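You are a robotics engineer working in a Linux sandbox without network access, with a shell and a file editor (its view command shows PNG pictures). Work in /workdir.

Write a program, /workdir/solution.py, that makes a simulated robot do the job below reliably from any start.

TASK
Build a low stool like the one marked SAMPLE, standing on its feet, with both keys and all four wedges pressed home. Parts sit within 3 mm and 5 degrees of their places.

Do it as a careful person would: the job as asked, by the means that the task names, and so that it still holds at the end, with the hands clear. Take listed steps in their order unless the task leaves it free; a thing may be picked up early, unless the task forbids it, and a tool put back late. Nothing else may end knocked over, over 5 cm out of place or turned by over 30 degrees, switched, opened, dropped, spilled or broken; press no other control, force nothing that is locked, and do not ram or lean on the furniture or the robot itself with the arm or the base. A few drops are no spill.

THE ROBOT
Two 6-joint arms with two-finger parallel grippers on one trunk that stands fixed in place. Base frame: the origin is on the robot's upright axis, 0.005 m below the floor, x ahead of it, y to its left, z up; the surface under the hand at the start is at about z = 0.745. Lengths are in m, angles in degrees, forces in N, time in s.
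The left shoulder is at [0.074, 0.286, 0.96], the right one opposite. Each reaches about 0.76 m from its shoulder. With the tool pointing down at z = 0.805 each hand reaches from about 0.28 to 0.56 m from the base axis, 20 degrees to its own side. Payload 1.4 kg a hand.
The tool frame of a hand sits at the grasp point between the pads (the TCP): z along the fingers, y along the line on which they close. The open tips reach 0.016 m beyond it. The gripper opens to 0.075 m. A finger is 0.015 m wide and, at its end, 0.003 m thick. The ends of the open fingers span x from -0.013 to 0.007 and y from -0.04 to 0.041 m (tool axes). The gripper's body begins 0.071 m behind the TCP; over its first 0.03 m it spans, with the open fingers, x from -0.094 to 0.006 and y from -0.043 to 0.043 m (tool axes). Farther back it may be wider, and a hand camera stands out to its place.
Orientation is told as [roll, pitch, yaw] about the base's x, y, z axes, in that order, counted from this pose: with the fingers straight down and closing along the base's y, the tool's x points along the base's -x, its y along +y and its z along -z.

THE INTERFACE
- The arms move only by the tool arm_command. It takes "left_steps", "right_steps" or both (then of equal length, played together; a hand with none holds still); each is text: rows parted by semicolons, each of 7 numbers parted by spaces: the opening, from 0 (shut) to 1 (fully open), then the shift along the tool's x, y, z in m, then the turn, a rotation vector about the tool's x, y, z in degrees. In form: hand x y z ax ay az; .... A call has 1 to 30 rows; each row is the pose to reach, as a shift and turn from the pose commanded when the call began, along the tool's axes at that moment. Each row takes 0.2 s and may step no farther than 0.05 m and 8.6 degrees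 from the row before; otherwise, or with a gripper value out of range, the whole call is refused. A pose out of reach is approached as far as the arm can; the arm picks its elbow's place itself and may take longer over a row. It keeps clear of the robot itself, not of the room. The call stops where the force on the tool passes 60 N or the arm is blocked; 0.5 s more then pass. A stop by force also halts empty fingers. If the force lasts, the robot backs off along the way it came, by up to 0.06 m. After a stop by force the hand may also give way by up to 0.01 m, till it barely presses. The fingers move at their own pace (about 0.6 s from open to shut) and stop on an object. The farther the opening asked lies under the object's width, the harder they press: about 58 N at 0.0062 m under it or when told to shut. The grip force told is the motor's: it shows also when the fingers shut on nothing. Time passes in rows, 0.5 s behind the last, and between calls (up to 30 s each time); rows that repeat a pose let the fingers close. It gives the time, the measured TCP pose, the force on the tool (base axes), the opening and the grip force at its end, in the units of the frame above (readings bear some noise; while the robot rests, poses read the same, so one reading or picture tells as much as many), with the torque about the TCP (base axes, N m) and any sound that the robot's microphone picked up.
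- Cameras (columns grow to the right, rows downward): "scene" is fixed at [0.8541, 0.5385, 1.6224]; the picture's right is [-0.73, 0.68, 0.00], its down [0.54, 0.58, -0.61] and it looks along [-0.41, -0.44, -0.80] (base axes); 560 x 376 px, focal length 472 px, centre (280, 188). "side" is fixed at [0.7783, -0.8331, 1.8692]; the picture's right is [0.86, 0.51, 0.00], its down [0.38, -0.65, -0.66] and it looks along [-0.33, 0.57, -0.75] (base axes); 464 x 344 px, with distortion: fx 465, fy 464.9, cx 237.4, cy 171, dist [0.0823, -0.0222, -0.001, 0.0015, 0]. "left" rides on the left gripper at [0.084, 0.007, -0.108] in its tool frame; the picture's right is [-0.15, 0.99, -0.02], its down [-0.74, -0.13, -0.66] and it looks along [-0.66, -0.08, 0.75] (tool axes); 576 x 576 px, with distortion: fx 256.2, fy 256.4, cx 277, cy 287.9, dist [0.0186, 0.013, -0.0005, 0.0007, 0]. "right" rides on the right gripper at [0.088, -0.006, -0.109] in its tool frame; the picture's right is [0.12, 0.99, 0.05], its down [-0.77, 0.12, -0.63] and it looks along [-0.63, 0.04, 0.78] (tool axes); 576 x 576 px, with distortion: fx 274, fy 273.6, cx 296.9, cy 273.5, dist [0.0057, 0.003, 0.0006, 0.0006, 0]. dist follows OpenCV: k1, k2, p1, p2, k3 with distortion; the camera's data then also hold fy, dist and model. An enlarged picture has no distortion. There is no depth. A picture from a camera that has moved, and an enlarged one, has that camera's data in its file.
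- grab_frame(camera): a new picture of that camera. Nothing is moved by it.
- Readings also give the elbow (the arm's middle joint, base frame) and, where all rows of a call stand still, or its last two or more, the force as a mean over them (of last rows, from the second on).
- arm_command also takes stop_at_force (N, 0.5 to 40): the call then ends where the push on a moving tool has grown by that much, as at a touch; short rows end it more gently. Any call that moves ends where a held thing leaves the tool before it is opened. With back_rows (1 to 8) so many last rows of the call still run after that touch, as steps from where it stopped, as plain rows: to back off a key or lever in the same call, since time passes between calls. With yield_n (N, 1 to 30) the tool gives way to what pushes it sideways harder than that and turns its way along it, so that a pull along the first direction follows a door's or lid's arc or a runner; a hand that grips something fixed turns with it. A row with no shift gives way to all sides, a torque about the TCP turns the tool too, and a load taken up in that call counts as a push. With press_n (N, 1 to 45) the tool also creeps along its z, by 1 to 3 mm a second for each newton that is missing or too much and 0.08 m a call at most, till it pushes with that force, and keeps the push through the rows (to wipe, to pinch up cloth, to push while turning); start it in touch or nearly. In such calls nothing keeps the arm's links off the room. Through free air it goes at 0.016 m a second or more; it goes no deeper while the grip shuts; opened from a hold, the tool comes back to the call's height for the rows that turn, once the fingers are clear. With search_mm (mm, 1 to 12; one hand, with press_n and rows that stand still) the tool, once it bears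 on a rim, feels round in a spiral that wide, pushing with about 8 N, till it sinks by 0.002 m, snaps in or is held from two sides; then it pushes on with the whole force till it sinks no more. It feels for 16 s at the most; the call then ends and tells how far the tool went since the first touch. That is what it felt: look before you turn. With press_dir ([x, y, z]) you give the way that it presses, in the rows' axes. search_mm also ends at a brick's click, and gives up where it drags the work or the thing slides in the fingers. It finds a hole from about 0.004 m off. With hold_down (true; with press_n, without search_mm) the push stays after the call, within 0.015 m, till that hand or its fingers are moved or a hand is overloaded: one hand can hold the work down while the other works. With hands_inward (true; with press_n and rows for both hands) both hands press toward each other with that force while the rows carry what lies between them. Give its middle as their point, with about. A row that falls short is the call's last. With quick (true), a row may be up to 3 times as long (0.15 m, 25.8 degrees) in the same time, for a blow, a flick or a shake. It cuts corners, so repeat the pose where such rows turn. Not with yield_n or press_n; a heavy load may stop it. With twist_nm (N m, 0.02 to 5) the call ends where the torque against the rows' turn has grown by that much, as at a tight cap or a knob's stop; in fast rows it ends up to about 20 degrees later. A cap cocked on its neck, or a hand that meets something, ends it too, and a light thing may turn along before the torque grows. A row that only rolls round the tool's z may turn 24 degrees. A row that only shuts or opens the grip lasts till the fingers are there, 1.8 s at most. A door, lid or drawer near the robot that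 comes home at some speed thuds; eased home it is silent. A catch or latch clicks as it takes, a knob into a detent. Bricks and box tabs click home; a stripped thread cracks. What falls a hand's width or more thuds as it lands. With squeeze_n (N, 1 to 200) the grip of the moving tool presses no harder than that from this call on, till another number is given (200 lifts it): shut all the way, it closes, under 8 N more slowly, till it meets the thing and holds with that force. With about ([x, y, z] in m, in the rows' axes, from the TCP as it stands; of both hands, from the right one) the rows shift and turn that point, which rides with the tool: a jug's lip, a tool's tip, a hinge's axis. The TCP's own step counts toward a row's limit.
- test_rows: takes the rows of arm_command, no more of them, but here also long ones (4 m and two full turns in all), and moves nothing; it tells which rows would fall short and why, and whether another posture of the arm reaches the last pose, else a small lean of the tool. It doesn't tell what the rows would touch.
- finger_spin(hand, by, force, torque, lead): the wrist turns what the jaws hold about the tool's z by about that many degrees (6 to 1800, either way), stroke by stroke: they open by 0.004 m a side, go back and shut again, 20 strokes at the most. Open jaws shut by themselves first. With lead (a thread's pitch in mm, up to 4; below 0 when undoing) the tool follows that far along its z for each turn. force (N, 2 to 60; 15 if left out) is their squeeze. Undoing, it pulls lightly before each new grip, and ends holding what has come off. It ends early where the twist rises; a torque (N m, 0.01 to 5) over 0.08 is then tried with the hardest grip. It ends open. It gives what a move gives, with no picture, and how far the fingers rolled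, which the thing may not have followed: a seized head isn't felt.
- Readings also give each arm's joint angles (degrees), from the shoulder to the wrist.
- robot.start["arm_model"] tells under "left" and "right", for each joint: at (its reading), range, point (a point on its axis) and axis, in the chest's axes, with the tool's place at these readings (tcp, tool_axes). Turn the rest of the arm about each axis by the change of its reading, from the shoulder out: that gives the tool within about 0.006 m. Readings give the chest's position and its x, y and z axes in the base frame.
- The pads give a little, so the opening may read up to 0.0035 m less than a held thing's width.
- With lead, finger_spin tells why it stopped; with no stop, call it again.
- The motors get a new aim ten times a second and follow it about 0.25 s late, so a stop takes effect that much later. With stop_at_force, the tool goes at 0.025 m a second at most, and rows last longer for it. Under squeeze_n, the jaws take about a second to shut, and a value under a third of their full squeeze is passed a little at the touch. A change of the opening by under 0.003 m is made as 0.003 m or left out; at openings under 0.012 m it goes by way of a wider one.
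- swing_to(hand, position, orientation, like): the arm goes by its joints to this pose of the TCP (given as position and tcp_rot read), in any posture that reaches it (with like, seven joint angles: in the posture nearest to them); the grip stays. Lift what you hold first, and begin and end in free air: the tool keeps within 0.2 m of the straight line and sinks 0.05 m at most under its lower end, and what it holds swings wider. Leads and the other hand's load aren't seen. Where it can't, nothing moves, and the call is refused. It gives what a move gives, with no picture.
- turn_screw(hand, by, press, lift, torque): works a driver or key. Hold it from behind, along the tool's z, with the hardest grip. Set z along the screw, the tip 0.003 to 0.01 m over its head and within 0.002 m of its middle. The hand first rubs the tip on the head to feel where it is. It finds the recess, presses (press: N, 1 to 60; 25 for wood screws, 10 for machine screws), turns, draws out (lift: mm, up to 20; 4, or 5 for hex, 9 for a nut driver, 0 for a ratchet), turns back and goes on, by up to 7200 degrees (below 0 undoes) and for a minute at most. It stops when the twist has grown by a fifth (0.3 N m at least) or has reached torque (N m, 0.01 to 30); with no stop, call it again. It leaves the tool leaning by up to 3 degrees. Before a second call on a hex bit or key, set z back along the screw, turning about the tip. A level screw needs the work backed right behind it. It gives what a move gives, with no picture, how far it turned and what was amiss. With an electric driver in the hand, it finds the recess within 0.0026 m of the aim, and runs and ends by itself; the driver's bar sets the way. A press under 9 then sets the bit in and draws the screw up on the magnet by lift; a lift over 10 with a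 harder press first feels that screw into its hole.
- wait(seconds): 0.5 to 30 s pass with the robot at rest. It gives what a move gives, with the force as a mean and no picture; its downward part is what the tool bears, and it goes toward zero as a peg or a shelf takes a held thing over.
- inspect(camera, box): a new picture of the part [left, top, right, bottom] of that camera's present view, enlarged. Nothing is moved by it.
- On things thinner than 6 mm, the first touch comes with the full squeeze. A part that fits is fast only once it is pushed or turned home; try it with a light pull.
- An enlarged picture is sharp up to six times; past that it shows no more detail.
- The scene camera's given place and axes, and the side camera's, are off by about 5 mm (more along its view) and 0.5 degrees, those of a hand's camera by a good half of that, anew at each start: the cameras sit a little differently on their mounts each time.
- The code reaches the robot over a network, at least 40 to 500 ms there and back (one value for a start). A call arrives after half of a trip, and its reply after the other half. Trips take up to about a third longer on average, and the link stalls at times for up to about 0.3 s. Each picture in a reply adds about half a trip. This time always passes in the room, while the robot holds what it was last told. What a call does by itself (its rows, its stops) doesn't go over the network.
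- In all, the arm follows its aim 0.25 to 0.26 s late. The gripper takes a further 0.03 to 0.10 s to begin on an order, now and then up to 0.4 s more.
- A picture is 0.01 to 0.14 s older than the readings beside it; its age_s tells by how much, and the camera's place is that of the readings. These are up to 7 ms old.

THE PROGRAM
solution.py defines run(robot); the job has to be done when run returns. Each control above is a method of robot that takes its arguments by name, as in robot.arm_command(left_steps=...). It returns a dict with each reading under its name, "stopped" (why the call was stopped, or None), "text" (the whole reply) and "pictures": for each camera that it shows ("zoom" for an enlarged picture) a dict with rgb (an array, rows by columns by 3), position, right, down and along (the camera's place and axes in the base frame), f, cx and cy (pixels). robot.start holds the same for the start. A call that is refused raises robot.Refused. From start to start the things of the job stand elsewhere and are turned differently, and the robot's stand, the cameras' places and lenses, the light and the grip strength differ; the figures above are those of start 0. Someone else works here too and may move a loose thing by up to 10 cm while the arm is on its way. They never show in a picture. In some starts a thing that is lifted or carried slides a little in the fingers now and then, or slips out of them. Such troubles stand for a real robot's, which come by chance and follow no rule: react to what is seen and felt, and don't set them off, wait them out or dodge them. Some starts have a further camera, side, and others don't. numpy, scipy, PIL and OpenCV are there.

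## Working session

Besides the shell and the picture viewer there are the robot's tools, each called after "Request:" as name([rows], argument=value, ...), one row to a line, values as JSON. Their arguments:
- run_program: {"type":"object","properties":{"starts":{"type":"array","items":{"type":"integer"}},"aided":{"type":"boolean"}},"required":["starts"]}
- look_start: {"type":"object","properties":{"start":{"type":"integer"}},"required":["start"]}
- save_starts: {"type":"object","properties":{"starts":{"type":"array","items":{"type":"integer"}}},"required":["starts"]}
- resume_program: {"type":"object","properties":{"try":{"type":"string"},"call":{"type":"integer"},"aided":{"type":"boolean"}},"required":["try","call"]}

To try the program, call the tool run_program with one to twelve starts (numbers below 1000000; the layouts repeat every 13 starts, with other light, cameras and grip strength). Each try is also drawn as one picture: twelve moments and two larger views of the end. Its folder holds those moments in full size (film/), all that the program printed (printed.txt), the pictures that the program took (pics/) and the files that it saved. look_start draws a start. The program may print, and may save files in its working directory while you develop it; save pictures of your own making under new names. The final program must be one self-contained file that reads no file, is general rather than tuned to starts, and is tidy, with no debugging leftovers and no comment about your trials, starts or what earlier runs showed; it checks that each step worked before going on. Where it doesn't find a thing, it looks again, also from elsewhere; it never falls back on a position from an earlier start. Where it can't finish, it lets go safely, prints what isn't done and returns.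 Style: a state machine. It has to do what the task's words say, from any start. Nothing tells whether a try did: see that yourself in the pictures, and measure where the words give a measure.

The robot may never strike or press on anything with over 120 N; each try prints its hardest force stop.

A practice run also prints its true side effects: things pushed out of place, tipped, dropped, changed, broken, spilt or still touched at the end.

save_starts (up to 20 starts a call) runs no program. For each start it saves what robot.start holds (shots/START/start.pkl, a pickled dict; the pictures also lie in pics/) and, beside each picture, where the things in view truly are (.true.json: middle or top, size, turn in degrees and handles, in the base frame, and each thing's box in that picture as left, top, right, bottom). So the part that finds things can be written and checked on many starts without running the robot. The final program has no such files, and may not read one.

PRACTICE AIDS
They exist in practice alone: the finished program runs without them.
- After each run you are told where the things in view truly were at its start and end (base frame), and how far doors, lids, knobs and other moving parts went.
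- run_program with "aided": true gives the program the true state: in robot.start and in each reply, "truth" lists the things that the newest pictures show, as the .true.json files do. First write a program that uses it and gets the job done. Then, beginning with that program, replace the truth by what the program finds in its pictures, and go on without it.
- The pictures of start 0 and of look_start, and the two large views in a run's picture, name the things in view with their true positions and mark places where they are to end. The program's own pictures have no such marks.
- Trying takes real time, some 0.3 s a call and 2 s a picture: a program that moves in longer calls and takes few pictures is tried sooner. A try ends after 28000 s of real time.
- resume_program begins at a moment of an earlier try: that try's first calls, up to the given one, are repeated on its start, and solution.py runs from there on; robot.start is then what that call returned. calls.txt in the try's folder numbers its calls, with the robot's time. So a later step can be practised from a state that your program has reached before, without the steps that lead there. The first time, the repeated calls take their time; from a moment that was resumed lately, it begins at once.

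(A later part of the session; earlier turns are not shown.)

View /workdir/m.png

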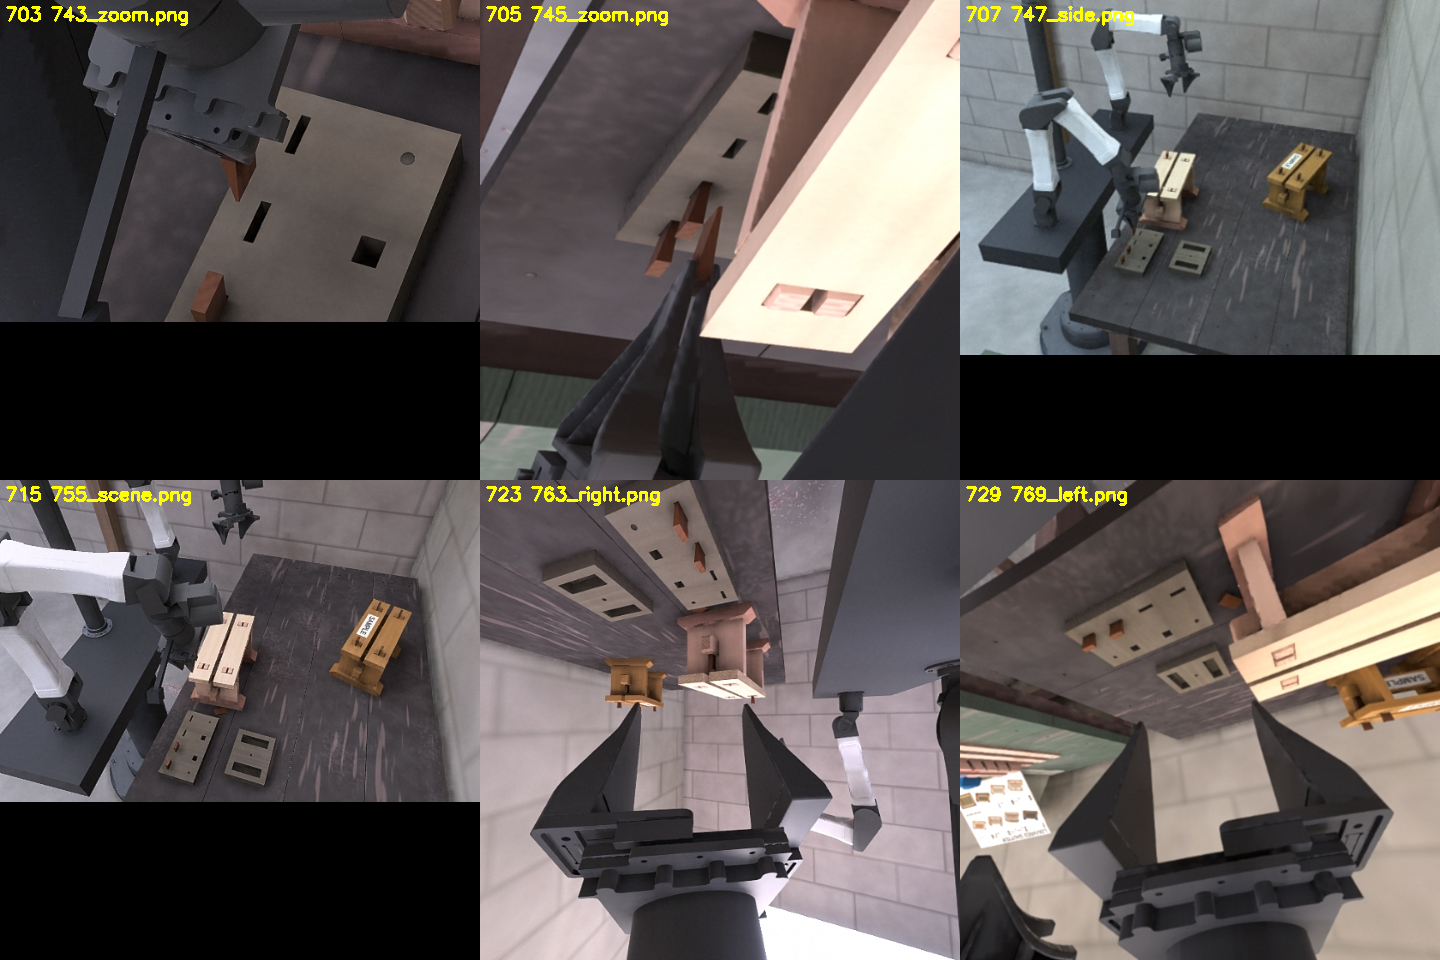

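```bash
cd /workdir && grep -l "PLAN wedge" runs/*/log.txt | wc -l; grep -h "PLAN wedge" runs/0{39,43,47,59}*/log.txt | awk '{print $4,$5}' | sort | uniq -c; grep "PLAN wedge.*close y" runs/0{39,43,47,59}*/log.txt | cut -c1-150 | head; grep -H "left the tool" runs/0{34,39,43,47,57,59,71,84}*/printed.txt | cut -c1-200
```

```text
43
    163 at [
      1 at [-0.
      2 at [-3.6
     17 at [0.
runs/039_start0/log.txt: PLAN wedge left at [ 3.6  0.  42.8] close y tilt 16 to [334.4   4.5 882.7] -90
runs/039_start0/log.txt: PLAN wedge right at [ 0.   0.  30.6] close y tilt 16 to [401.7   5.  889.6] -90
runs/039_start10/log.txt: PLAN wedge right at [ 0.   0.  29.1] close y tilt 40 to [380.3  89.9 884.2] -81
runs/039_start3/log.txt: PLAN wedge right at [ 0.   0.  29.6] close y tilt 40 to [319.3  91.9 873.4] -90
runs/039_start3/log.txt: PLAN wedge right at [ 0.   0.  29.6] close y tilt 24 to [384.1  92.5 873.2] -90
runs/039_start6/log.txt: PLAN wedge right at [ 0.   0.  29.9] close y tilt 8 to [352.7 -37.6 879.9] -100
runs/039_start6/log.txt: PLAN wedge right at [ 0.   0.  29.9] close y tilt 16 to [417.2 -48.9 879.7] -100
runs/043_start13/log.txt: PLAN wedge right at [ 0.   0.  30.6] close y tilt 24 to [415.2   6.9 888.9] -90
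runs/043_start16/log.txt: PLAN wedge right at [ 0.   0.  29.6] close y tilt 24 to [384.9  95.4 871.4] -91
runs/043_start17/log.txt: PLAN wedge left at [ 0.   0.  29.4] close y tilt 52 to [445.6 215.  880.3] -79
runs/034_start4/printed.txt:   >> [419] stopped in row 6 (left hand): the held thing left the tool; the commanded pose is now the measured one
runs/034_start4/printed.txt:<run_path>.Setback: stopped in row 6 (left hand): the held thing left the tool; the commanded pose is now the measured one
runs/039_start0/printed.txt:!! [75] stopped in row 5 (left hand): the held thing left the tool; the commanded pose is now the  ['clear_site', 'move', 'fetch'] ['foot']
runs/039_start4/printed.txt:!! [56] stopped in row 5 (left hand): the held thing left the tool; the commanded pose is now the  ['clear_site', 'move', 'fetch'] ['foot']
runs/039_start7/printed.txt:!! [93] stopped in row 6 (right hand): the held thing left the tool; the commanded pose is now the ['clear_site', 'move', 'fetch'] ['foot']
runs/039_start9/printed.txt:!! [76] stopped in row 6 (left hand): the held thing left the tool; the commanded pose is now the  ['clear_site', 'move', 'fetch'] ['foot']
runs/047_start28/printed.txt:!! [94] stopped in row 13 (left hand): the held thing left the tool; the commanded pose is now the ['clear_site', 'move', 'carry'] ['foot']
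runs/047_start37/printed.txt:!! [142] stopped in row 5 (right hand): the held thing left the tool; the commanded pose is now the ['fit_stretcher', 'carry', 'go'] ['end', 'stretcher']
runs/057_start39/printed.txt:Setback in fetch_part: stopped in row 6 (left hand): the held thing left the tool; the commanded pose is now the measured one
runs/057_start39/printed.txt:Setback in lay_board: stopped in row 7 (right hand): the held thing left the tool; the commanded pose is now the measured one
runs/057_start43/printed.txt:Setback in fetch_part: stopped in row 6 (left hand): the held thing left the tool; the commanded pose is now the measured one
runs/057_start48/printed.txt:Setback in fetch_part: stopped in row 6 (left hand): the held thing left the tool; the commanded pose is now the measured one
runs/059_start44/printed.txt:!! [78] stopped in row 16 (right hand): the held thing left the tool; the commanded pose is now th ['clear_site', 'move', 'carry'] ['foot']
runs/059_start53/printed.txt:!! [758] stopped in row 6 (right hand): the held thing left the tool; the commanded pose is now the ['fetch_part', 'fetch', 'glide'] ['wedge']
runs/059_start54/printed.txt:!! [78] stopped in row 6 (left hand): the held thing left the tool; the commanded pose is now the  ['clear_site', 'move', 'fetch'] ['foot']
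runs/059_start54/printed.txt:!! [806] stopped in row 10 (left hand): the held thing left the tool; the commanded pose is now the ['lay_board', 'carry', 'go'] ['board']
runs/059_start56/printed.txt:!! [108] stopped in row 4 (left hand): the held thing left the tool; the commanded pose is now the  ['clear_site', 'move', 'carry'] ['foot']
runs/059_start56/printed.txt:!! [217] stopped in row 5 (right hand): the held thing left the tool; the commanded pose is now the ['fit_stretcher', 'carry', 'go'] ['end', 'stretcher']
runs/059_start56/printed.txt:!! [276] stopped in row 6 (right hand): the held thing left the tool; the commanded pose is now the ['tip_part', 'move', 'fetch'] ['end', 'stretcher']
runs/071_start68/printed.txt:Setback in clear_site: stopped in row 6 (left hand): the held thing left the tool; the commanded pose is now the measured one
runs/071_start69/printed.txt:Setback in clear_site: stopped in row 6 (right hand): the held thing left the tool; the commanded pose is now the measured one
runs/084_start81/printed.txt:Setback in start_pin: stopped in row 7 (right hand): the held thing left the tool; the commanded pose is now the measured one
runs/084_start82/printed.txt:Setback in clear_site: stopped in row 6 (left hand): the held thing left the tool; the commanded pose is now the measured one
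runs/084_start84/printed.txt:Setback in clear_site: stopped in row 5 (right hand): the held thing left the tool; the commanded pose is now the measured one
```

```bash
cd /workdir && cat src/a_base.py | sed -n 1,115p; grep -n "^def \|^class \|    def " src/b_shape.py src/e_arm.py src/g_find.py; cat off.py; cat exp/debug.py | cut -c1-220
```

```text
"""Build a knock-down stool like the sample, with two soft arms and plain cameras.

A model of the scene holds the poses of all parts, of both tools and of the cameras, with their uncertainty. Each
picture corrects it by matching the model's edges, so the hands are steered by what is seen, not by their readings.

The state machine (Job) works in this order:
  1. find all parts, choose a site that both arms reach, clear it and set the two feet on it;
  2. stand the first end in its foot and hold it, while the other hand threads the stretcher into it;
  3. stand the second end in its foot, slide it over the stretcher and push the frame shut;
  4. start both keys in the stretcher's slots and press them home;
  5. lay both boards over the ends' tenons;
  6. start the four wedges and press them till they snap;
  7. inspect the stool, put the hands away and report.
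Every step is checked by a look or by touch. After a setback the hands are freed, lost parts are searched for, and
the work goes on from what is found.
"""

import collections
import contextlib
import copy
import functools
import itertools
import math

import cv2
import numpy as np
from scipy.spatial import ConvexHull
from scipy.spatial.transform import Rotation

# ----------------------------------------------------------------------------
# Poses (4 x 4 matrices)
# ----------------------------------------------------------------------------

HANDS = ("left", "right")
X, Y, Z = np.eye(3)
DOWN = np.diag([-1.0, 1.0, -1.0])


def rot(axis, degrees):
    return Rotation.from_rotvec(np.radians(degrees) * np.asarray(axis, float)).as_matrix()


def pose(p=(0, 0, 0), R=None):
    T = np.eye(4)
    T[:3, 3] = p
    if R is not None:
        T[:3, :3] = R
    return T


WORLD = np.eye(4)
HALF_TURN = pose(R=rot(Z, 180))


def flat_pose(x, y, z, yaw):
    return pose((x, y, z), rot(Z, yaw))


def inv(T):
    return pose(-T[:3, :3].T @ T[:3, 3], T[:3, :3].T)


def apply(T, points):
    return np.asarray(points, float) @ T[:3, :3].T + T[:3, 3]


def shifted(T, shift):
    return pose(T[:3, 3] + shift, T[:3, :3])


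def lifted(T, height):
    """A pose, or a stack of them, raised by a height."""
    return pose(height * Z) @ T


def rotvec(R):
    return Rotation.from_matrix(R[:3, :3]).as_rotvec()


def turned(vector):
    return Rotation.from_rotvec(vector).as_matrix()


def angle_between(A, B):
    cosine = (np.trace(A[:3, :3].T @ B[:3, :3]) - 1) / 2
    return math.degrees(math.acos(min(1.0, max(-1.0, cosine))))


def distance(A, B):
    return float(np.linalg.norm(A[:3, 3] - B[:3, 3]))


def is_near(A, B, metres, degrees):
    return distance(A, B) < metres and angle_between(A, B) < degrees


def yaw_of(T):
    return math.degrees(math.atan2(T[1, 0] - T[0, 1], T[0, 0] + T[1, 1]))


def tilt_of(T):
    return math.degrees(math.acos(min(1.0, max(-1.0, T[2, 2]))))


def wrap(degrees, period=360.0):
    return (degrees + period / 2) % period - period / 2


def unit(v):
    return np.asarray(v, float) / max(np.linalg.norm(v), 1e-12)


def blend(A, B, t):
    R = A[:3, :3] @ turned(t * rotvec(A[:3, :3].T @ B[:3, :3]))
    return pose((1 - t) * A[:3, 3] + t * B[:3, 3], R)
src/b_shape.py:8:def box(x0, x1, y0, y1, z0, z1):
src/b_shape.py:12:def loft(*levels):
src/b_shape.py:17:def mirrored(pieces, axis):
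src/b_shape.py:21:class Shape:
src/b_shape.py:24:    def __init__(self, pieces, spacing=0.005, creases=True):
src/b_shape.py:39:    def _faces(piece):
src/b_shape.py:43:    def gap(self, points):
src/b_shape.py:48:    def _borders(piece, planes):
src/b_shape.py:55:    def _creases(self, borders):
src/b_shape.py:75:    def cast(self, origin, rays):
src/b_shape.py:90:def least_gaps(points, poses, shape, size, limit):
src/b_shape.py:101:def clearances(mover, obstacles, limit):
src/b_shape.py:119:def heights(mover):
src/e_arm.py:27:def joint_frames(hand, q):
src/e_arm.py:40:def forward(hand, q):
src/e_arm.py:44:def joint_axes(hand, frames):
src/e_arm.py:49:def jacobian(hand, frames, point):
src/e_arm.py:55:def sag(hand, frames):
src/e_arm.py:62:def bounded(angles):
src/e_arm.py:66:def inverse(hand, T):
src/e_arm.py:88:def leeway(q):
src/e_arm.py:95:def tool_pose(p, yaw=0.0, tilt=0.0):
src/e_arm.py:100:class Arm:
src/e_arm.py:103:    def __init__(self, robot, scene, hand):
src/e_arm.py:130:    def read_pose(self, reply):
src/e_arm.py:134:    def sense(self, reply):
src/e_arm.py:141:    def sense_picture(self, data):
src/e_arm.py:147:    def locate(self, q):
src/e_arm.py:168:    def skewing(self, frames, nudges=0.0):
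src/e_arm.py:175:    def error(self, q):
src/e_arm.py:181:    def joints(self):
src/e_arm.py:184:    def reading(self, true):
src/e_arm.py:194:    def leeway(self, T):
src/e_arm.py:202:    def strain(self, T, least=2.5):
src/e_arm.py:207:    def trim(self, gain=1.0):
src/e_arm.py:211:    def levers(self, point):
src/e_arm.py:215:    def yielding(self, force, point):
src/e_arm.py:219:    def bearing(self, T, force, point):
src/e_arm.py:224:    def hand_bodies(self, tools, opening):
src/e_arm.py:230:    def bodies(self, path, opening, carried=()):
src/e_arm.py:239:    def solids(self, q, opening):
src/e_arm.py:242:    def rows(self, path, leads=()):
src/e_arm.py:255:    def _steps(self, start, goal):
src/e_arm.py:263:    def text(self, rows):
src/g_find.py:22:def scattered(points, count):
src/g_find.py:31:def inner_points(shape, count):
src/g_find.py:36:def make_outline(shape, scale, rest):
src/g_find.py:46:class Finder:
src/g_find.py:49:    def __init__(self, rig):
src/g_find.py:57:    def _add(self, kind, parent, place=(0, 0, 0)):
src/g_find.py:61:    def show(self, root, present):
src/g_find.py:65:    def missing(self):
src/g_find.py:68:    def guesses(self, node, view, timber, fallen):
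src/g_find.py:80:    def trial(self, views, node, T, spread):
src/g_find.py:94:    def find(self, view, lost=()):
src/g_find.py:102:    def find_one(self, nodes, view, lost):
src/g_find.py:122:    def stray_wood(self, view, kind):
src/g_find.py:136:    def tumble(self, kind, views, point):
src/g_find.py:142:        def shade(points):
src/g_find.py:146:        def rate(places, turns):
src/g_find.py:172:    def find_fallen(self, part, outlines, views, point):
src/g_find.py:184:    def confirm(self, part, views):
src/g_find.py:191:    def adopt(self, part, views, starts):
src/g_find.py:206:    def near_edge(self, views):
src/g_find.py:225:    def timber(self, view, dark=False):
src/g_find.py:244:    def _grid(self, step):
src/g_find.py:248:    def sweep(self, view, timber, outline):
src/g_find.py:252:        def shade(spots, points):
src/g_find.py:256:        def rate(spots, yaw):
"""offline helper: load the debug build and a state pickle"""
import os
os.environ['OMP_NUM_THREADS']=os.environ['OPENBLAS_NUM_THREADS']='1'
import sys,runpy,types
def env(path=None):
    src=''.join(open(f).read() for f in sorted(__import__('glob').glob('/workdir/src/?_*.py'))+['/workdir/exp/dbg.py','/workdir/exp/debug.py'])
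    g={'__name__':'<run_path>'}; exec(compile(src,'solution.py','exec'),g); g['print']=print
    if path:
        class R: start={}; Refused=Exception
        spy=g['Spy'](R()); g['job'],g['state']=g['load'](path,spy)
    return g


import pickle,time,copy
np.set_printoptions(precision=1,suppress=True,linewidth=190)
KIND={'stool foot':'foot','stool end':'end','stool stretcher':'stretcher','seat board':'board','tusk key':'key','tenon wedge':'wedge'}
import builtins
_log=[]
def print(*a,**k):
    if not _log: _log.append(open('log.txt','w',buffering=1))
    builtins.print(*a,**k,file=_log[0])
    if LOUD or (a and isinstance(a[0],str) and a[0].startswith(('!!','Not done','Done'))): builtins.print(*a,**k)
LOUD=False
class Spy:
    def __init__(s,robot): s._r=robot; s.start=robot.start; s.Refused=robot.Refused; s.truth=robot.start.get('truth'); s.n=0; s.t=0
    def __getattr__(s,k):
        if k.startswith('__'): raise AttributeError(k)
        def f(**kw):
            r=getattr(s._r,k)(**kw); s.n+=1
            if r.get('truth'): s.truth=r['truth']
            if 'left_position' in r:
                with open('readings.txt','a') as f: f.write('%d %s rows %s '%(s.n,k,[(h[0],kw[h+'_steps'].count(';')+1) for h in HANDS if h+'_steps' in kw])+' '.join('%s p%s F%s w%.1f g%.0f'%(h[0],np.array(r[h+'_position
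            if 'heard' in r['text'] and 'heard' not in r: print('KEYS',list(r))
            for l in r['text'].split('\n'):
                if not l.startswith(('time','left_','right_','chest','left joints','right joints','truth')) and 'left_position' in r and l.strip(): print('   >> [%d]'%s.n,l[:200])
            return r
        return f
class Debug:
    n=0; t0=time.time()
    def __gt__(s,o): return False
    def looked(s,hands,views,report,subjects):
        sc=hands.scene; robot=hands.rig.robot; out=[]
        for n in subjects:
            t='%s %.2f/%d'%(n.kind,*report.get(n,(0,0)))
            if robot.truth and n.shape:
                c=apply(n.world(),n.shape.middle*sc.scale); ts=[x for x in robot.truth if KIND.get(x['name'])==n.kind]
                if ts:
                    x=min(ts,key=lambda x:np.linalg.norm(x['centre']-c)); t+=' e%s z%s t%s'%((c-x['centre'])*1000,np.round(1000*(x['foot_top_z'][0]-s.z0),1),x.get('tilt'))
            out.append(t)
        print('  look %d [%d] %s'%(s.n,robot.n,''.join(v.camera.kind[:2].replace('le','L').replace('ri','R').replace('sc','c').replace('si','s') for v in views)),' | '.join(out),s.inno,'  low:',rep({n:v for n,v in report
        show([np.pad(o,((0,576-o.shape[0]),(0,576-o.shape[1]),(0,0))) for o in (overlay(sc,v,1)[:576,:576] for v in views)],'look%03d.jpg'%s.n,min(3,len(views))); s.n+=1
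    def moved(s,rig,node,a,b,after,how):
        sa,w=a[node]; sb=b.get(node,(0,0))[0]
        if sb>sa+0.04+1.5/w:
            D=inv(after[0][rig.scene.nodes.index(node)])@node.T
            print('   MOVED',node.kind,'in',node.parent.kind,'%.2f->%.2f/%d'%(sa,sb,w),D[:3,3]*1000,np.degrees(rotvec(D)),how)
    def plan(s,part,p):
        print(' PLAN',part.kind,p.arm.hand,'at',apply(p.grasp,PAD)*1000,'close','xyz'[np.abs(p.grasp[:3,1]).argmax()],'tilt',round(math.degrees(math.asin(np.clip(-p.grasp[2,0],-1,1)))),'to',p.way[-1][:3,3]*1000,round(yaw
    def setback(s,job,e):
        import traceback
        print('!! [%d]'%job.rig.robot.n,str(e)[:90],[f.name for f in traceback.extract_tb(e.__traceback__)][1:4],[a.load.kind for a in job.rig.arms.values() if a.load])
    def final(s,job):
        for sl in job.slots: print('   final',sl.kind,job.offset(sl.part,job.home(sl))*1000,np.degrees(rotvec(inv(job.home(sl))@sl.part.world())),sl.pushes,sl.driven)
    def state(s,job,state):
        robot=job.rig.robot
        print('STATE',state.__name__,'call',robot.n,'real %.0f cpu %.0f'%(time.time()-s.t0,time.process_time()),'scale %.3f floor %.1f'%(job.scene.scale,job.rig.floor()*1000))
        if state.__name__ in ('next_step','recover','search'): dump(job,state.__name__,'state_%03d.pkl'%robot.n)
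def dump(job,name,path):
    class P(pickle.Pickler):
        def persistent_id(s,o):
            if isinstance(o,Spy): return ('robot',)
            for k,v in SHAPES.items():
                if o is v: return ('shape',k)
            if isinstance(o,type) and globals().get(o.__name__) is o and o.__module__==Job.__module__: return ('class',o.__name__)
        def reducer_override(s,o):
            if type(o).__module__==Job.__module__ and not isinstance(o,type):
                if isinstance(o,tuple): return type(o),tuple(o)
                return object.__new__,(type(o),),o.__dict__
            return NotImplemented
    r=job.rig.robot
    start={k:v for k,v in r.start.items()}
    with open(path,'wb') as f: P(f).dump((job,name,r.n,Debug.n if 0 else DEBUG.n,DEBUG.z0,start))
def load(path,robot):
    class U(pickle.Unpickler):
        def persistent_load(s,p): return robot if p[0]=='robot' else SHAPES[p[1]] if p[0]=='shape' else globals()[p[1]]
    job,name,robot.n,DEBUG.n,DEBUG.z0,robot.start=U(open(path,'rb')).load()
    for n in job.scene.nodes:
        if 'slot' in n.__dict__: n.unknowns=n.__dict__.pop('slot')
    for sl in job.slots:
        sl.__dict__.setdefault('limit',0.0)
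    for p in job.parts:
        if p.parent is job.rig.bench and tilt_of(p.T)>45: p.T=plainest(p.kind,job.scene.scale,p.T)
    return job,getattr(job,name)
DEBUG=Debug()
_fit=Rig.fit
def fit(self,views,*a,**k):
    sc=self.scene; v0=sc.values.copy(); P=sc.cov.copy(); cams={n:self.cameras[n].world() for n in HANDS}
    r=_fit(self,views,*a,**k); DEBUG.inno=''
    for n,arm in self.arms.items():
        if any(v.camera is arm.camera for v in views):
            H=np.zeros((6,len(P))); H[:,arm.tool.unknowns]=arm.tool.basis
            d=H@(sc.values-v0); DEBUG.inno+=' %s:chi%.0f/%.1fmm'%(n[0],d@np.linalg.solve(H@P@H.T,d),1000*np.linalg.norm(d[:3]))
    return r
Rig.fit=fit
RESUME=None
_run=run
def run(robot):
    robot=Spy(robot); DEBUG.z0=robot.truth[0]['foot_top_z'][0] if robot.truth else 0.74
    if robot.truth and not RESUME: DEBUG.z0=[t for t in robot.truth if t['name']=='seat board'][0]['foot_top_z'][0]; print('true floor',DEBUG.z0,'scale',[t for t in robot.truth if t['name']=='seat board'][0]['size'][0]/.
    try:
        if RESUME:
            now=dict(robot.start)
            def miss(p):
                job,_=load(p,robot); return sum(np.abs(a.q-np.delete(np.array(now[h+'_joint angles']),2)).sum() for h,a in job.rig.arms.items())
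            job,state=load(min(RESUME.split(),key=miss),robot); job.run(state)
        else: _run(robot)
    except Exception as e:
        import traceback; print(traceback.format_exc())
        print('!! CRASH [%d]'%robot.n,repr(e),[f.name for f in traceback.extract_tb(e.__traceback__)][2:])
```

```bash
cd /workdir && sed -n 21,46p src/b_shape.py; sed -n 73,122p src/b_shape.py; sed -n 88,98p src/e_arm.py; sed -n 194,214p src/e_arm.py; sed -n 118,205p src/g_find.py
```

```text
class Shape:
    """A solid given in millimetres, kept in metres, with its planes and its creases."""

    def __init__(self, pieces, spacing=0.005, creases=True):
        self.pieces = [np.asarray(piece, float) / 1000 for piece in pieces]
        self.corners = corners = np.vstack(self.pieces)
        self.low, self.high = corners.min(0), corners.max(0)
        self.middle = (self.low + self.high) / 2
        self.radius = float(np.linalg.norm(corners - self.middle, axis=1).max())
        faces = [self._faces(piece) for piece in self.pieces]
        most = max(len(planes) for planes in faces)
        self.planes = np.array([np.vstack([planes] + [planes[-1:]] * (most - len(planes))) for planes in faces])
        borders = [border for piece, planes in zip(self.pieces, faces) for border in self._borders(piece, planes)]
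        self.edges = np.array(self._creases(borders) if creases else [border[:2] for border in borders])
        points = [np.linspace(a, b, int(np.linalg.norm(b - a) / spacing) + 2) for a, b in self.edges]
        self.points = np.unique(np.vstack(points).round(4), axis=0)

    @staticmethod
    def _faces(piece):
        equations = ConvexHull(piece).equations
        return equations[np.unique(equations.round(6) + 0.0, axis=0, return_index=True)[1]]

    def gap(self, points):
        """Roughly how far points lie outside the solid; negative inside."""
        return (np.tensordot(points, self.planes[..., :3], (-1, -1)) + self.planes[..., 3]).max(-1).min(-1)

        return creases

    def cast(self, origin, rays):
        """For rays from one origin: the multiple of each that meets the solid, and the normal there."""
        slope = np.tensordot(rays, self.planes[..., :3], (-1, -1))
        slope[np.abs(slope) < 1e-12] = 1e-12
        t = -(self.planes[..., :3] @ origin + self.planes[..., 3]) / slope
        entries = np.where(slope < 0, t, -np.inf)
        enter, leave = entries.max(-1), np.where(slope > 0, t, np.inf).min(-1)
        enter[(enter >= leave) | (enter <= 0)] = np.inf
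        rows, piece = np.arange(len(rays)), enter.argmin(1)
        return enter[rows, piece], self.planes[piece, entries[rows, piece].argmax(-1), :3]


Solid = collections.namedtuple("Solid", "shape size T")


def least_gaps(points, poses, shape, size, limit):
    """For each pose, how near the points come to a shape when that pose carries them into its frame."""
    moved = (points @ poses[:, :3, :3].transpose(0, 2, 1) + poses[:, None, :3, 3]) / size
    rough = np.maximum(shape.low - moved, moved - shape.high).max(-1)
    which, point = np.nonzero(rough * size < limit)
    result = np.full(len(poses), limit)
    if len(which):
        np.minimum.at(result, which, size * np.maximum(shape.gap(moved[which, point]), rough[which, point]))
    return result


def clearances(mover, obstacles, limit):
    """For a solid with a stack of poses, the gap to the nearest obstacle at each pose, up to a limit."""
    shape, size, poses = mover
    result = np.full(len(poses), float(limit))
    centres = poses[:, :3, :3] @ (shape.middle * size) + poses[:, :3, 3]
    for other, other_size, T in obstacles:
        local = (centres - T[:3, 3]) @ T[:3, :3]
        outside = np.maximum(np.maximum(other.low * other_size - local, local - other.high * other_size), 0)
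        near = np.flatnonzero(np.sum(outside ** 2, axis=1) < (shape.radius * size + limit) ** 2)
        if len(near):
            relative = inv(T) @ poses[near]
            result[near] = np.minimum.reduce([
                result[near],
                least_gaps(shape.points * size, relative, other, other_size, limit),
                least_gaps(other.points * other_size, np.linalg.inv(relative), shape, size, limit)])
    return result


def heights(mover):
    """The lowest point of a solid at each of its poses."""
    shape, size, poses = mover
    return (poses[:, 2, :3] @ shape.corners.T * size).min(1) + poses[:, 2, 3]
def leeway(q):
    """Degrees to the nearest joint limit, the stretched elbow and a folded wrist counting as limits."""
    limits = np.minimum(q - JOINT_LIMITS[:, 0], JOINT_LIMITS[:, 1] - q).min(-1)
    result = np.minimum(limits, np.minimum((q[..., 2] - 28) / 2, 68 - np.abs(q[..., 4] - 90)))
    return np.where(np.isnan(result), -99.0, result)


def tool_pose(p, yaw=0.0, tilt=0.0):
    """Fingers down, turned by yaw, then leaning forward by tilt."""
    return pose(p, rot(Z, yaw) @ rot(Y, -tilt) @ DOWN)

    def leeway(self, T):
        """Roughly how many degrees the motors stay within their limits at a tool pose or a stack of them."""
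        shift, turn = 0.1 * self.scene.values[self.skew].reshape(2, 3)
        true = inverse(self.hand, T)
        nudged = inverse(self.hand, pose(self.shoulder + shift, turned(turn)) @ pose(-self.shoulder) @ T)
        read = true - bounded(10 * (nudged - true)) - np.degrees(self.scene.values[self.errors])
        return np.fmin(leeway(read), (true[..., 2] - 22) / 2)

    def strain(self, T, least=2.5):
        """A cost for tool poses that grows toward the arm's limits and is infinite within some degrees of them."""
        room = self.leeway(T)
        return np.where(room > least, 30 / np.maximum(room + 1, 1) ** 1.5, np.inf)

    def trim(self, gain=1.0):
        """At rest in free air: correct the reckoned command by the reading."""
        self.aim = self.aim + gain * (self.q + FRICTION * self.lean - self.aim)

    def levers(self, point):
        """The shift of a point of the tool per radian of each joint."""
        return jacobian(self.hand, joint_frames(self.hand, self.joints()), point)[:3]

            self.scene.measure(view, node)
            self.scene.loosen(node, (1.5, 1.5, 0), (0, 0, 1), WORLD)
        return node is not None

    def stray_wood(self, view, kind):
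        """Places on the bench where a view shows wood that no known thing accounts for, as (area, point)."""
        mask = np.uint8(self.timber(view, kind in PINS) > 0.3)
        mask = cv2.morphologyEx(mask, cv2.MORPH_OPEN, np.ones((3, 3), np.uint8))
        _, _, stats, centres = cv2.connectedComponentsWithStats(mask)
        camera = view.camera.world()
        rays = view.rays(centres[1:]) @ camera[:3, :3].T
        depths = (self.rig.floor() + 0.015 - camera[2, 3]) / np.minimum(rays[:, 2], -0.01)
        points = camera[:3, 3] + depths[:, None] * rays
        areas = stats[1:, cv2.CC_STAT_AREA] * (depths / view.focal[0]) ** 2
        return [(area, point) for area, point in zip(areas, points)
                if area > 0.25 * SHAPES[kind].radius * min(SHAPES[kind].radius, 0.03)
                and np.all((WORK_AREA[0] < point[:2]) & (point[:2] < WORK_AREA[1]))]

    def tumble(self, kind, views, point):
        """Poses near a point, turned in any way, at which a part lies in the stray wood of all views; best first."""
        shape, scale, floor, random = SHAPES[kind], self.scene.scale, self.rig.floor(), np.random.default_rng(0)
        cloud, radius = (inner_points(shape, 48) - shape.middle) * scale, shape.radius * scale
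        timbers = [self.timber(view, kind in PINS) for view in views]

        def shade(points):
            return np.mean([lookup(timber, view.project(apply(inv(view.camera.world()), points)))
                            for view, timber in zip(views, timbers)], axis=0)

        def rate(places, turns):
            points = cloud @ turns.transpose(0, 2, 1) + places[:, None]
            return shade(points).mean(1) - 20 * np.maximum(floor - points[..., 2].min(1), 0)

        places = random.uniform(-0.06, 0.06, (40000, 3)) + (*point[:2], max(point[2] - 0.04, floor + 0.06))
        places = random.choice(places[np.argsort(-shade(places[:, None])[:, 0])[:200]], 20000)
        turns = Rotation.from_quat(random.normal(size=(len(places), 4))).as_matrix()
        best = np.argsort(-rate(places, turns))[:60]
        places, turns = places[best], turns[best]
        for stride in np.geomspace(0.3, 0.015, 40):
            steps = stride * random.normal(size=(len(places), 20, 6)) * (np.arange(20) > 0)[:, None]
            places = (places[:, None] + 0.5 * radius * steps[..., :3]).reshape(-1, 3)
            twists = steps[..., 3:].reshape(-1, 3) * (0.5 + np.ptp(cloud, axis=0) / radius)
            turns = np.repeat(turns, 20, axis=0) @ turned(twists)
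            scores = rate(places, turns).reshape(-1, 20)
            best = scores.argmax(1) + 20 * np.arange(len(scores))
            places, turns = places[best], turns[best]
        found = []
        for index in np.argsort(-scores.max(1)):
            T = pose(places[index] - floor * Z, turns[index]) @ pose(-shape.middle * scale)
            for twin in (plainest(kind, scale, twin) for twin in (T, T @ half_turn(kind, scale, Y))):
                if scores[index].max() > 0.15 and not any(is_near(twin, U, radius / 4, 25) for U in found):
                    found.append(twin)
                    if DEBUG>1: print('    tumble %.2f'%scores[index].max(),places[index]*1000,twin[2,:3]*100)
        return found

    def find_fallen(self, part, outlines, views, point):
        """Look for a part near a point, however it lies: by its outline in some views and its edges in the newest."""
        scale, kind = self.scene.scale, part.kind
        starts = [(plainest(kind, scale, inv(self.rig.bench.T) @ part.world()), ASKEW)]
        for T in self.tumble(kind, outlines, point)[:6]:
            lie = lying_pose(SHAPES[kind], scale, RESTS[kind][rest_of(kind, T)])
            upright = T @ inv(lie)
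            if tilt_of(upright) < 25 and upright[2, 3] < 0.006:
                starts.append((flat_pose(*upright[:2, 3], 0, yaw_of(upright)) @ lie, FLAT))
            starts.append((T, ASKEW))
        self.adopt(part, views, starts)

    def confirm(self, part, views):
        """Tell by close views on which face a part lies, if on any; from afar that is easily mistaken."""
        self.show(part, False)
        guesses = [guess for view in views[-2:] for guess in self.guesses(part, view, self.timber(view), True)]
        guesses.sort(key=lambda guess: (rest_of(part.kind, guess[1]), -guess[0]))
        self.adopt(part, views, [(T, ON_BENCH) for _, T in guesses] + [(part.T, ON_BENCH)])

    def adopt(self, part, views, starts):
        """Pose a missing part by the best of some first poses with their spreads, if that suits some views."""
        best = (0.55, None, None)
        for T, spread in starts:
            share, poses = self.trial(views, part, T, spread)
            if DEBUG: print('    trial',spread is FLAT,'%.2f'%share,T[:3,3]*1000,poses[0][self.scene.nodes.index(part)][2,:3]*100)
            best = max(best, (share + 0.03 * (spread is FLAT), poses, spread), key=lambda option: option[0])
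            if best[0] > 0.85:
                break
        _, poses, spread = best
        if poses:
            self.scene.restore(poses)
            self.scene.reset(part, self.rig.bench, part.T, *spread, WORLD)
            self.show(part, True)
```

```bash
cd /workdir && grep -n "^STATE\|PLAN" runs/059_start55/log.txt | tail -32 | cut -c1-130; ls runs/059_start55/*.pkl | tail -12 | tr '\n' ' '; grep final runs/059_start*/log.txt | grep key | cut -c1-120; df -h /workdir | tail -1
```

```text
257:STATE fetch_part call 537 real 899 cpu 145 scale 0.955 floor 735.1
258: PLAN board left at [ 0.  -0.  10.5] close y tilt 8 to [318.3   2.6 863. ] -90
262:STATE next_step call 546 real 909 cpu 146 scale 0.955 floor 735.2
264:STATE lay_board call 548 real 910 cpu 146 scale 0.955 floor 735.2
273:STATE next_step call 565 real 941 cpu 150 scale 0.954 floor 735.1
275:STATE fetch_part call 567 real 943 cpu 151 scale 0.954 floor 735.1
276: PLAN board left at [ 0.   0.  11.1] close y tilt 16 to [383.1   2.8 863. ] -90
280:STATE next_step call 575 real 951 cpu 151 scale 0.954 floor 735.1
282:STATE lay_board call 577 real 952 cpu 152 scale 0.954 floor 735.1
290:STATE next_step call 595 real 987 cpu 157 scale 0.954 floor 735.1
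292:STATE fetch_part call 597 real 989 cpu 157 scale 0.954 floor 735.1
293: PLAN wedge right at [ 0.   0.  29.6] close y tilt 40 to [317.   93.3 872.6] -90
297:STATE next_step call 610 real 1003 cpu 160 scale 0.954 floor 735.1
299:STATE start_pin call 612 real 1005 cpu 160 scale 0.954 floor 735.1
319:STATE next_step call 650 real 1099 cpu 173 scale 0.954 floor 735.2
321:STATE fetch_part call 652 real 1100 cpu 174 scale 0.954 floor 735.2
322: PLAN wedge right at [ 0.   0.  29.6] close y tilt 24 to [381.8  94.3 872.4] -90
328:STATE next_step call 664 real 1113 cpu 177 scale 0.954 floor 735.2
330:STATE start_pin call 666 real 1115 cpu 177 scale 0.954 floor 735.2
356:STATE next_step call 710 real 1223 cpu 188 scale 0.954 floor 735.2
358:STATE fetch_part call 712 real 1225 cpu 189 scale 0.954 floor 735.2
359: PLAN wedge right at [ 0.   0.  26.7] close x tilt 8 to [317.7 -88.1 872.8] -90
363:STATE next_step call 724 real 1239 cpu 192 scale 0.954 floor 735.1
365:STATE start_pin call 726 real 1242 cpu 192 scale 0.954 floor 735.1
386:STATE next_step call 765 real 1340 cpu 204 scale 0.954 floor 735.1
388:STATE fetch_part call 767 real 1342 cpu 205 scale 0.954 floor 735.1
389: PLAN wedge right at [ 0.   0.  26.7] close x tilt 8 to [382.1 -87.8 872.6] -90
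393:STATE next_step call 779 real 1353 cpu 206 scale 0.954 floor 735.2
395:STATE start_pin call 781 real 1354 cpu 206 scale 0.954 floor 735.2
418:STATE next_step call 818 real 1444 cpu 217 scale 0.954 floor 735.1
420:STATE inspect_stool call 820 real 1446 cpu 217 scale 0.954 floor 735.1
436:STATE report call 832 real 1463 cpu 223 scale 0.954 floor 735.3
runs/059_start55/state_546.pkl runs/059_start55/state_565.pkl runs/059_start55/state_575.pkl runs/059_start55/state_595.pkl runs/059_start55/state_610.pkl runs/059_start55/state_650.pkl runs/059_start55/state_664.pkl runs/059_start55/state_710.pkl runs/059_start55/state_724.pkl runs/059_start55/state_765.pkl runs/059_start55/state_779.pkl runs/059_start55/state_818.pkl runs/059_start40/log.txt:   final key [-0.2 -0.1 -0.8] [-0.3  0.4 -0.1] 1 True
runs/059_start40/log.txt:   final key [ 0.6 -0.4  0.1] [-0.8 -1.   0.4] 1 True
runs/059_start44/log.txt:   final key [-0.5  0.2 -0.3] [ 0.3  0.7 -0.1] 2 True
runs/059_start44/log.txt:   final key [ 0.   0.8 -1. ] [ 1.  -0.2  0.2] 1 True
runs/059_start51/log.txt:   final key [-0.6 -0.3  0.3] [-0.3  0.9 -0.5] 1 True
runs/059_start51/log.txt:   final key [ 0.6 -0.3 -0.5] [-0.3 -0.4  0.4] 2 True
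runs/059_start52/log.txt:   final key [-1.2  0.1 -0.1] [0.2 1.1 0.2] 1 True
runs/059_start52/log.txt:   final key [ 0.3 -0.1 -0.9] [ 0.  -0.1 -0.1] 1 True
runs/059_start53/log.txt:   final key [ 0.3  0.3 -1.3] [-0.5  0.8 -0.1] 1 True
runs/059_start53/log.txt:   final key [ 0.6 -0.5 -0.3] [-0.5 -0.4  0.1] 1 True
runs/059_start54/log.txt:   final key [-1.2 -1.  -0.4] [-1.1  1.4  0.1] 3 True
runs/059_start54/log.txt:   final key [ 0.7  0.2 -0.3] [ 0.1 -1.1  0. ] 1 True
runs/059_start55/log.txt:   final key [ 0.2 -0.  -0.2] [-0.1 -0.4  0.1] 1 True
runs/059_start55/log.txt:   final key [ 0.3  0.  -0. ] [ 0.1 -0.3  0.3] 1 True
runs/059_start57/log.txt:   final key [-0.3  0.  -0.5] [-0.2  0.5 -0.6] 1 True
runs/059_start57/log.txt:   final key [ 0.2 -0.  -1. ] [-0.2 -0.2  0.2] 1 True
runs/059_start58/log.txt:   final key [-0.6  0.1 -1.6] [-0.   0.3 -0. ] 1 True
runs/059_start58/log.txt:   final key [ 0.2  0.1 -0.5] [ 0.3 -0.3 -0.3] 1 True
/dev/vda        252G   23G   59G  29% /
```

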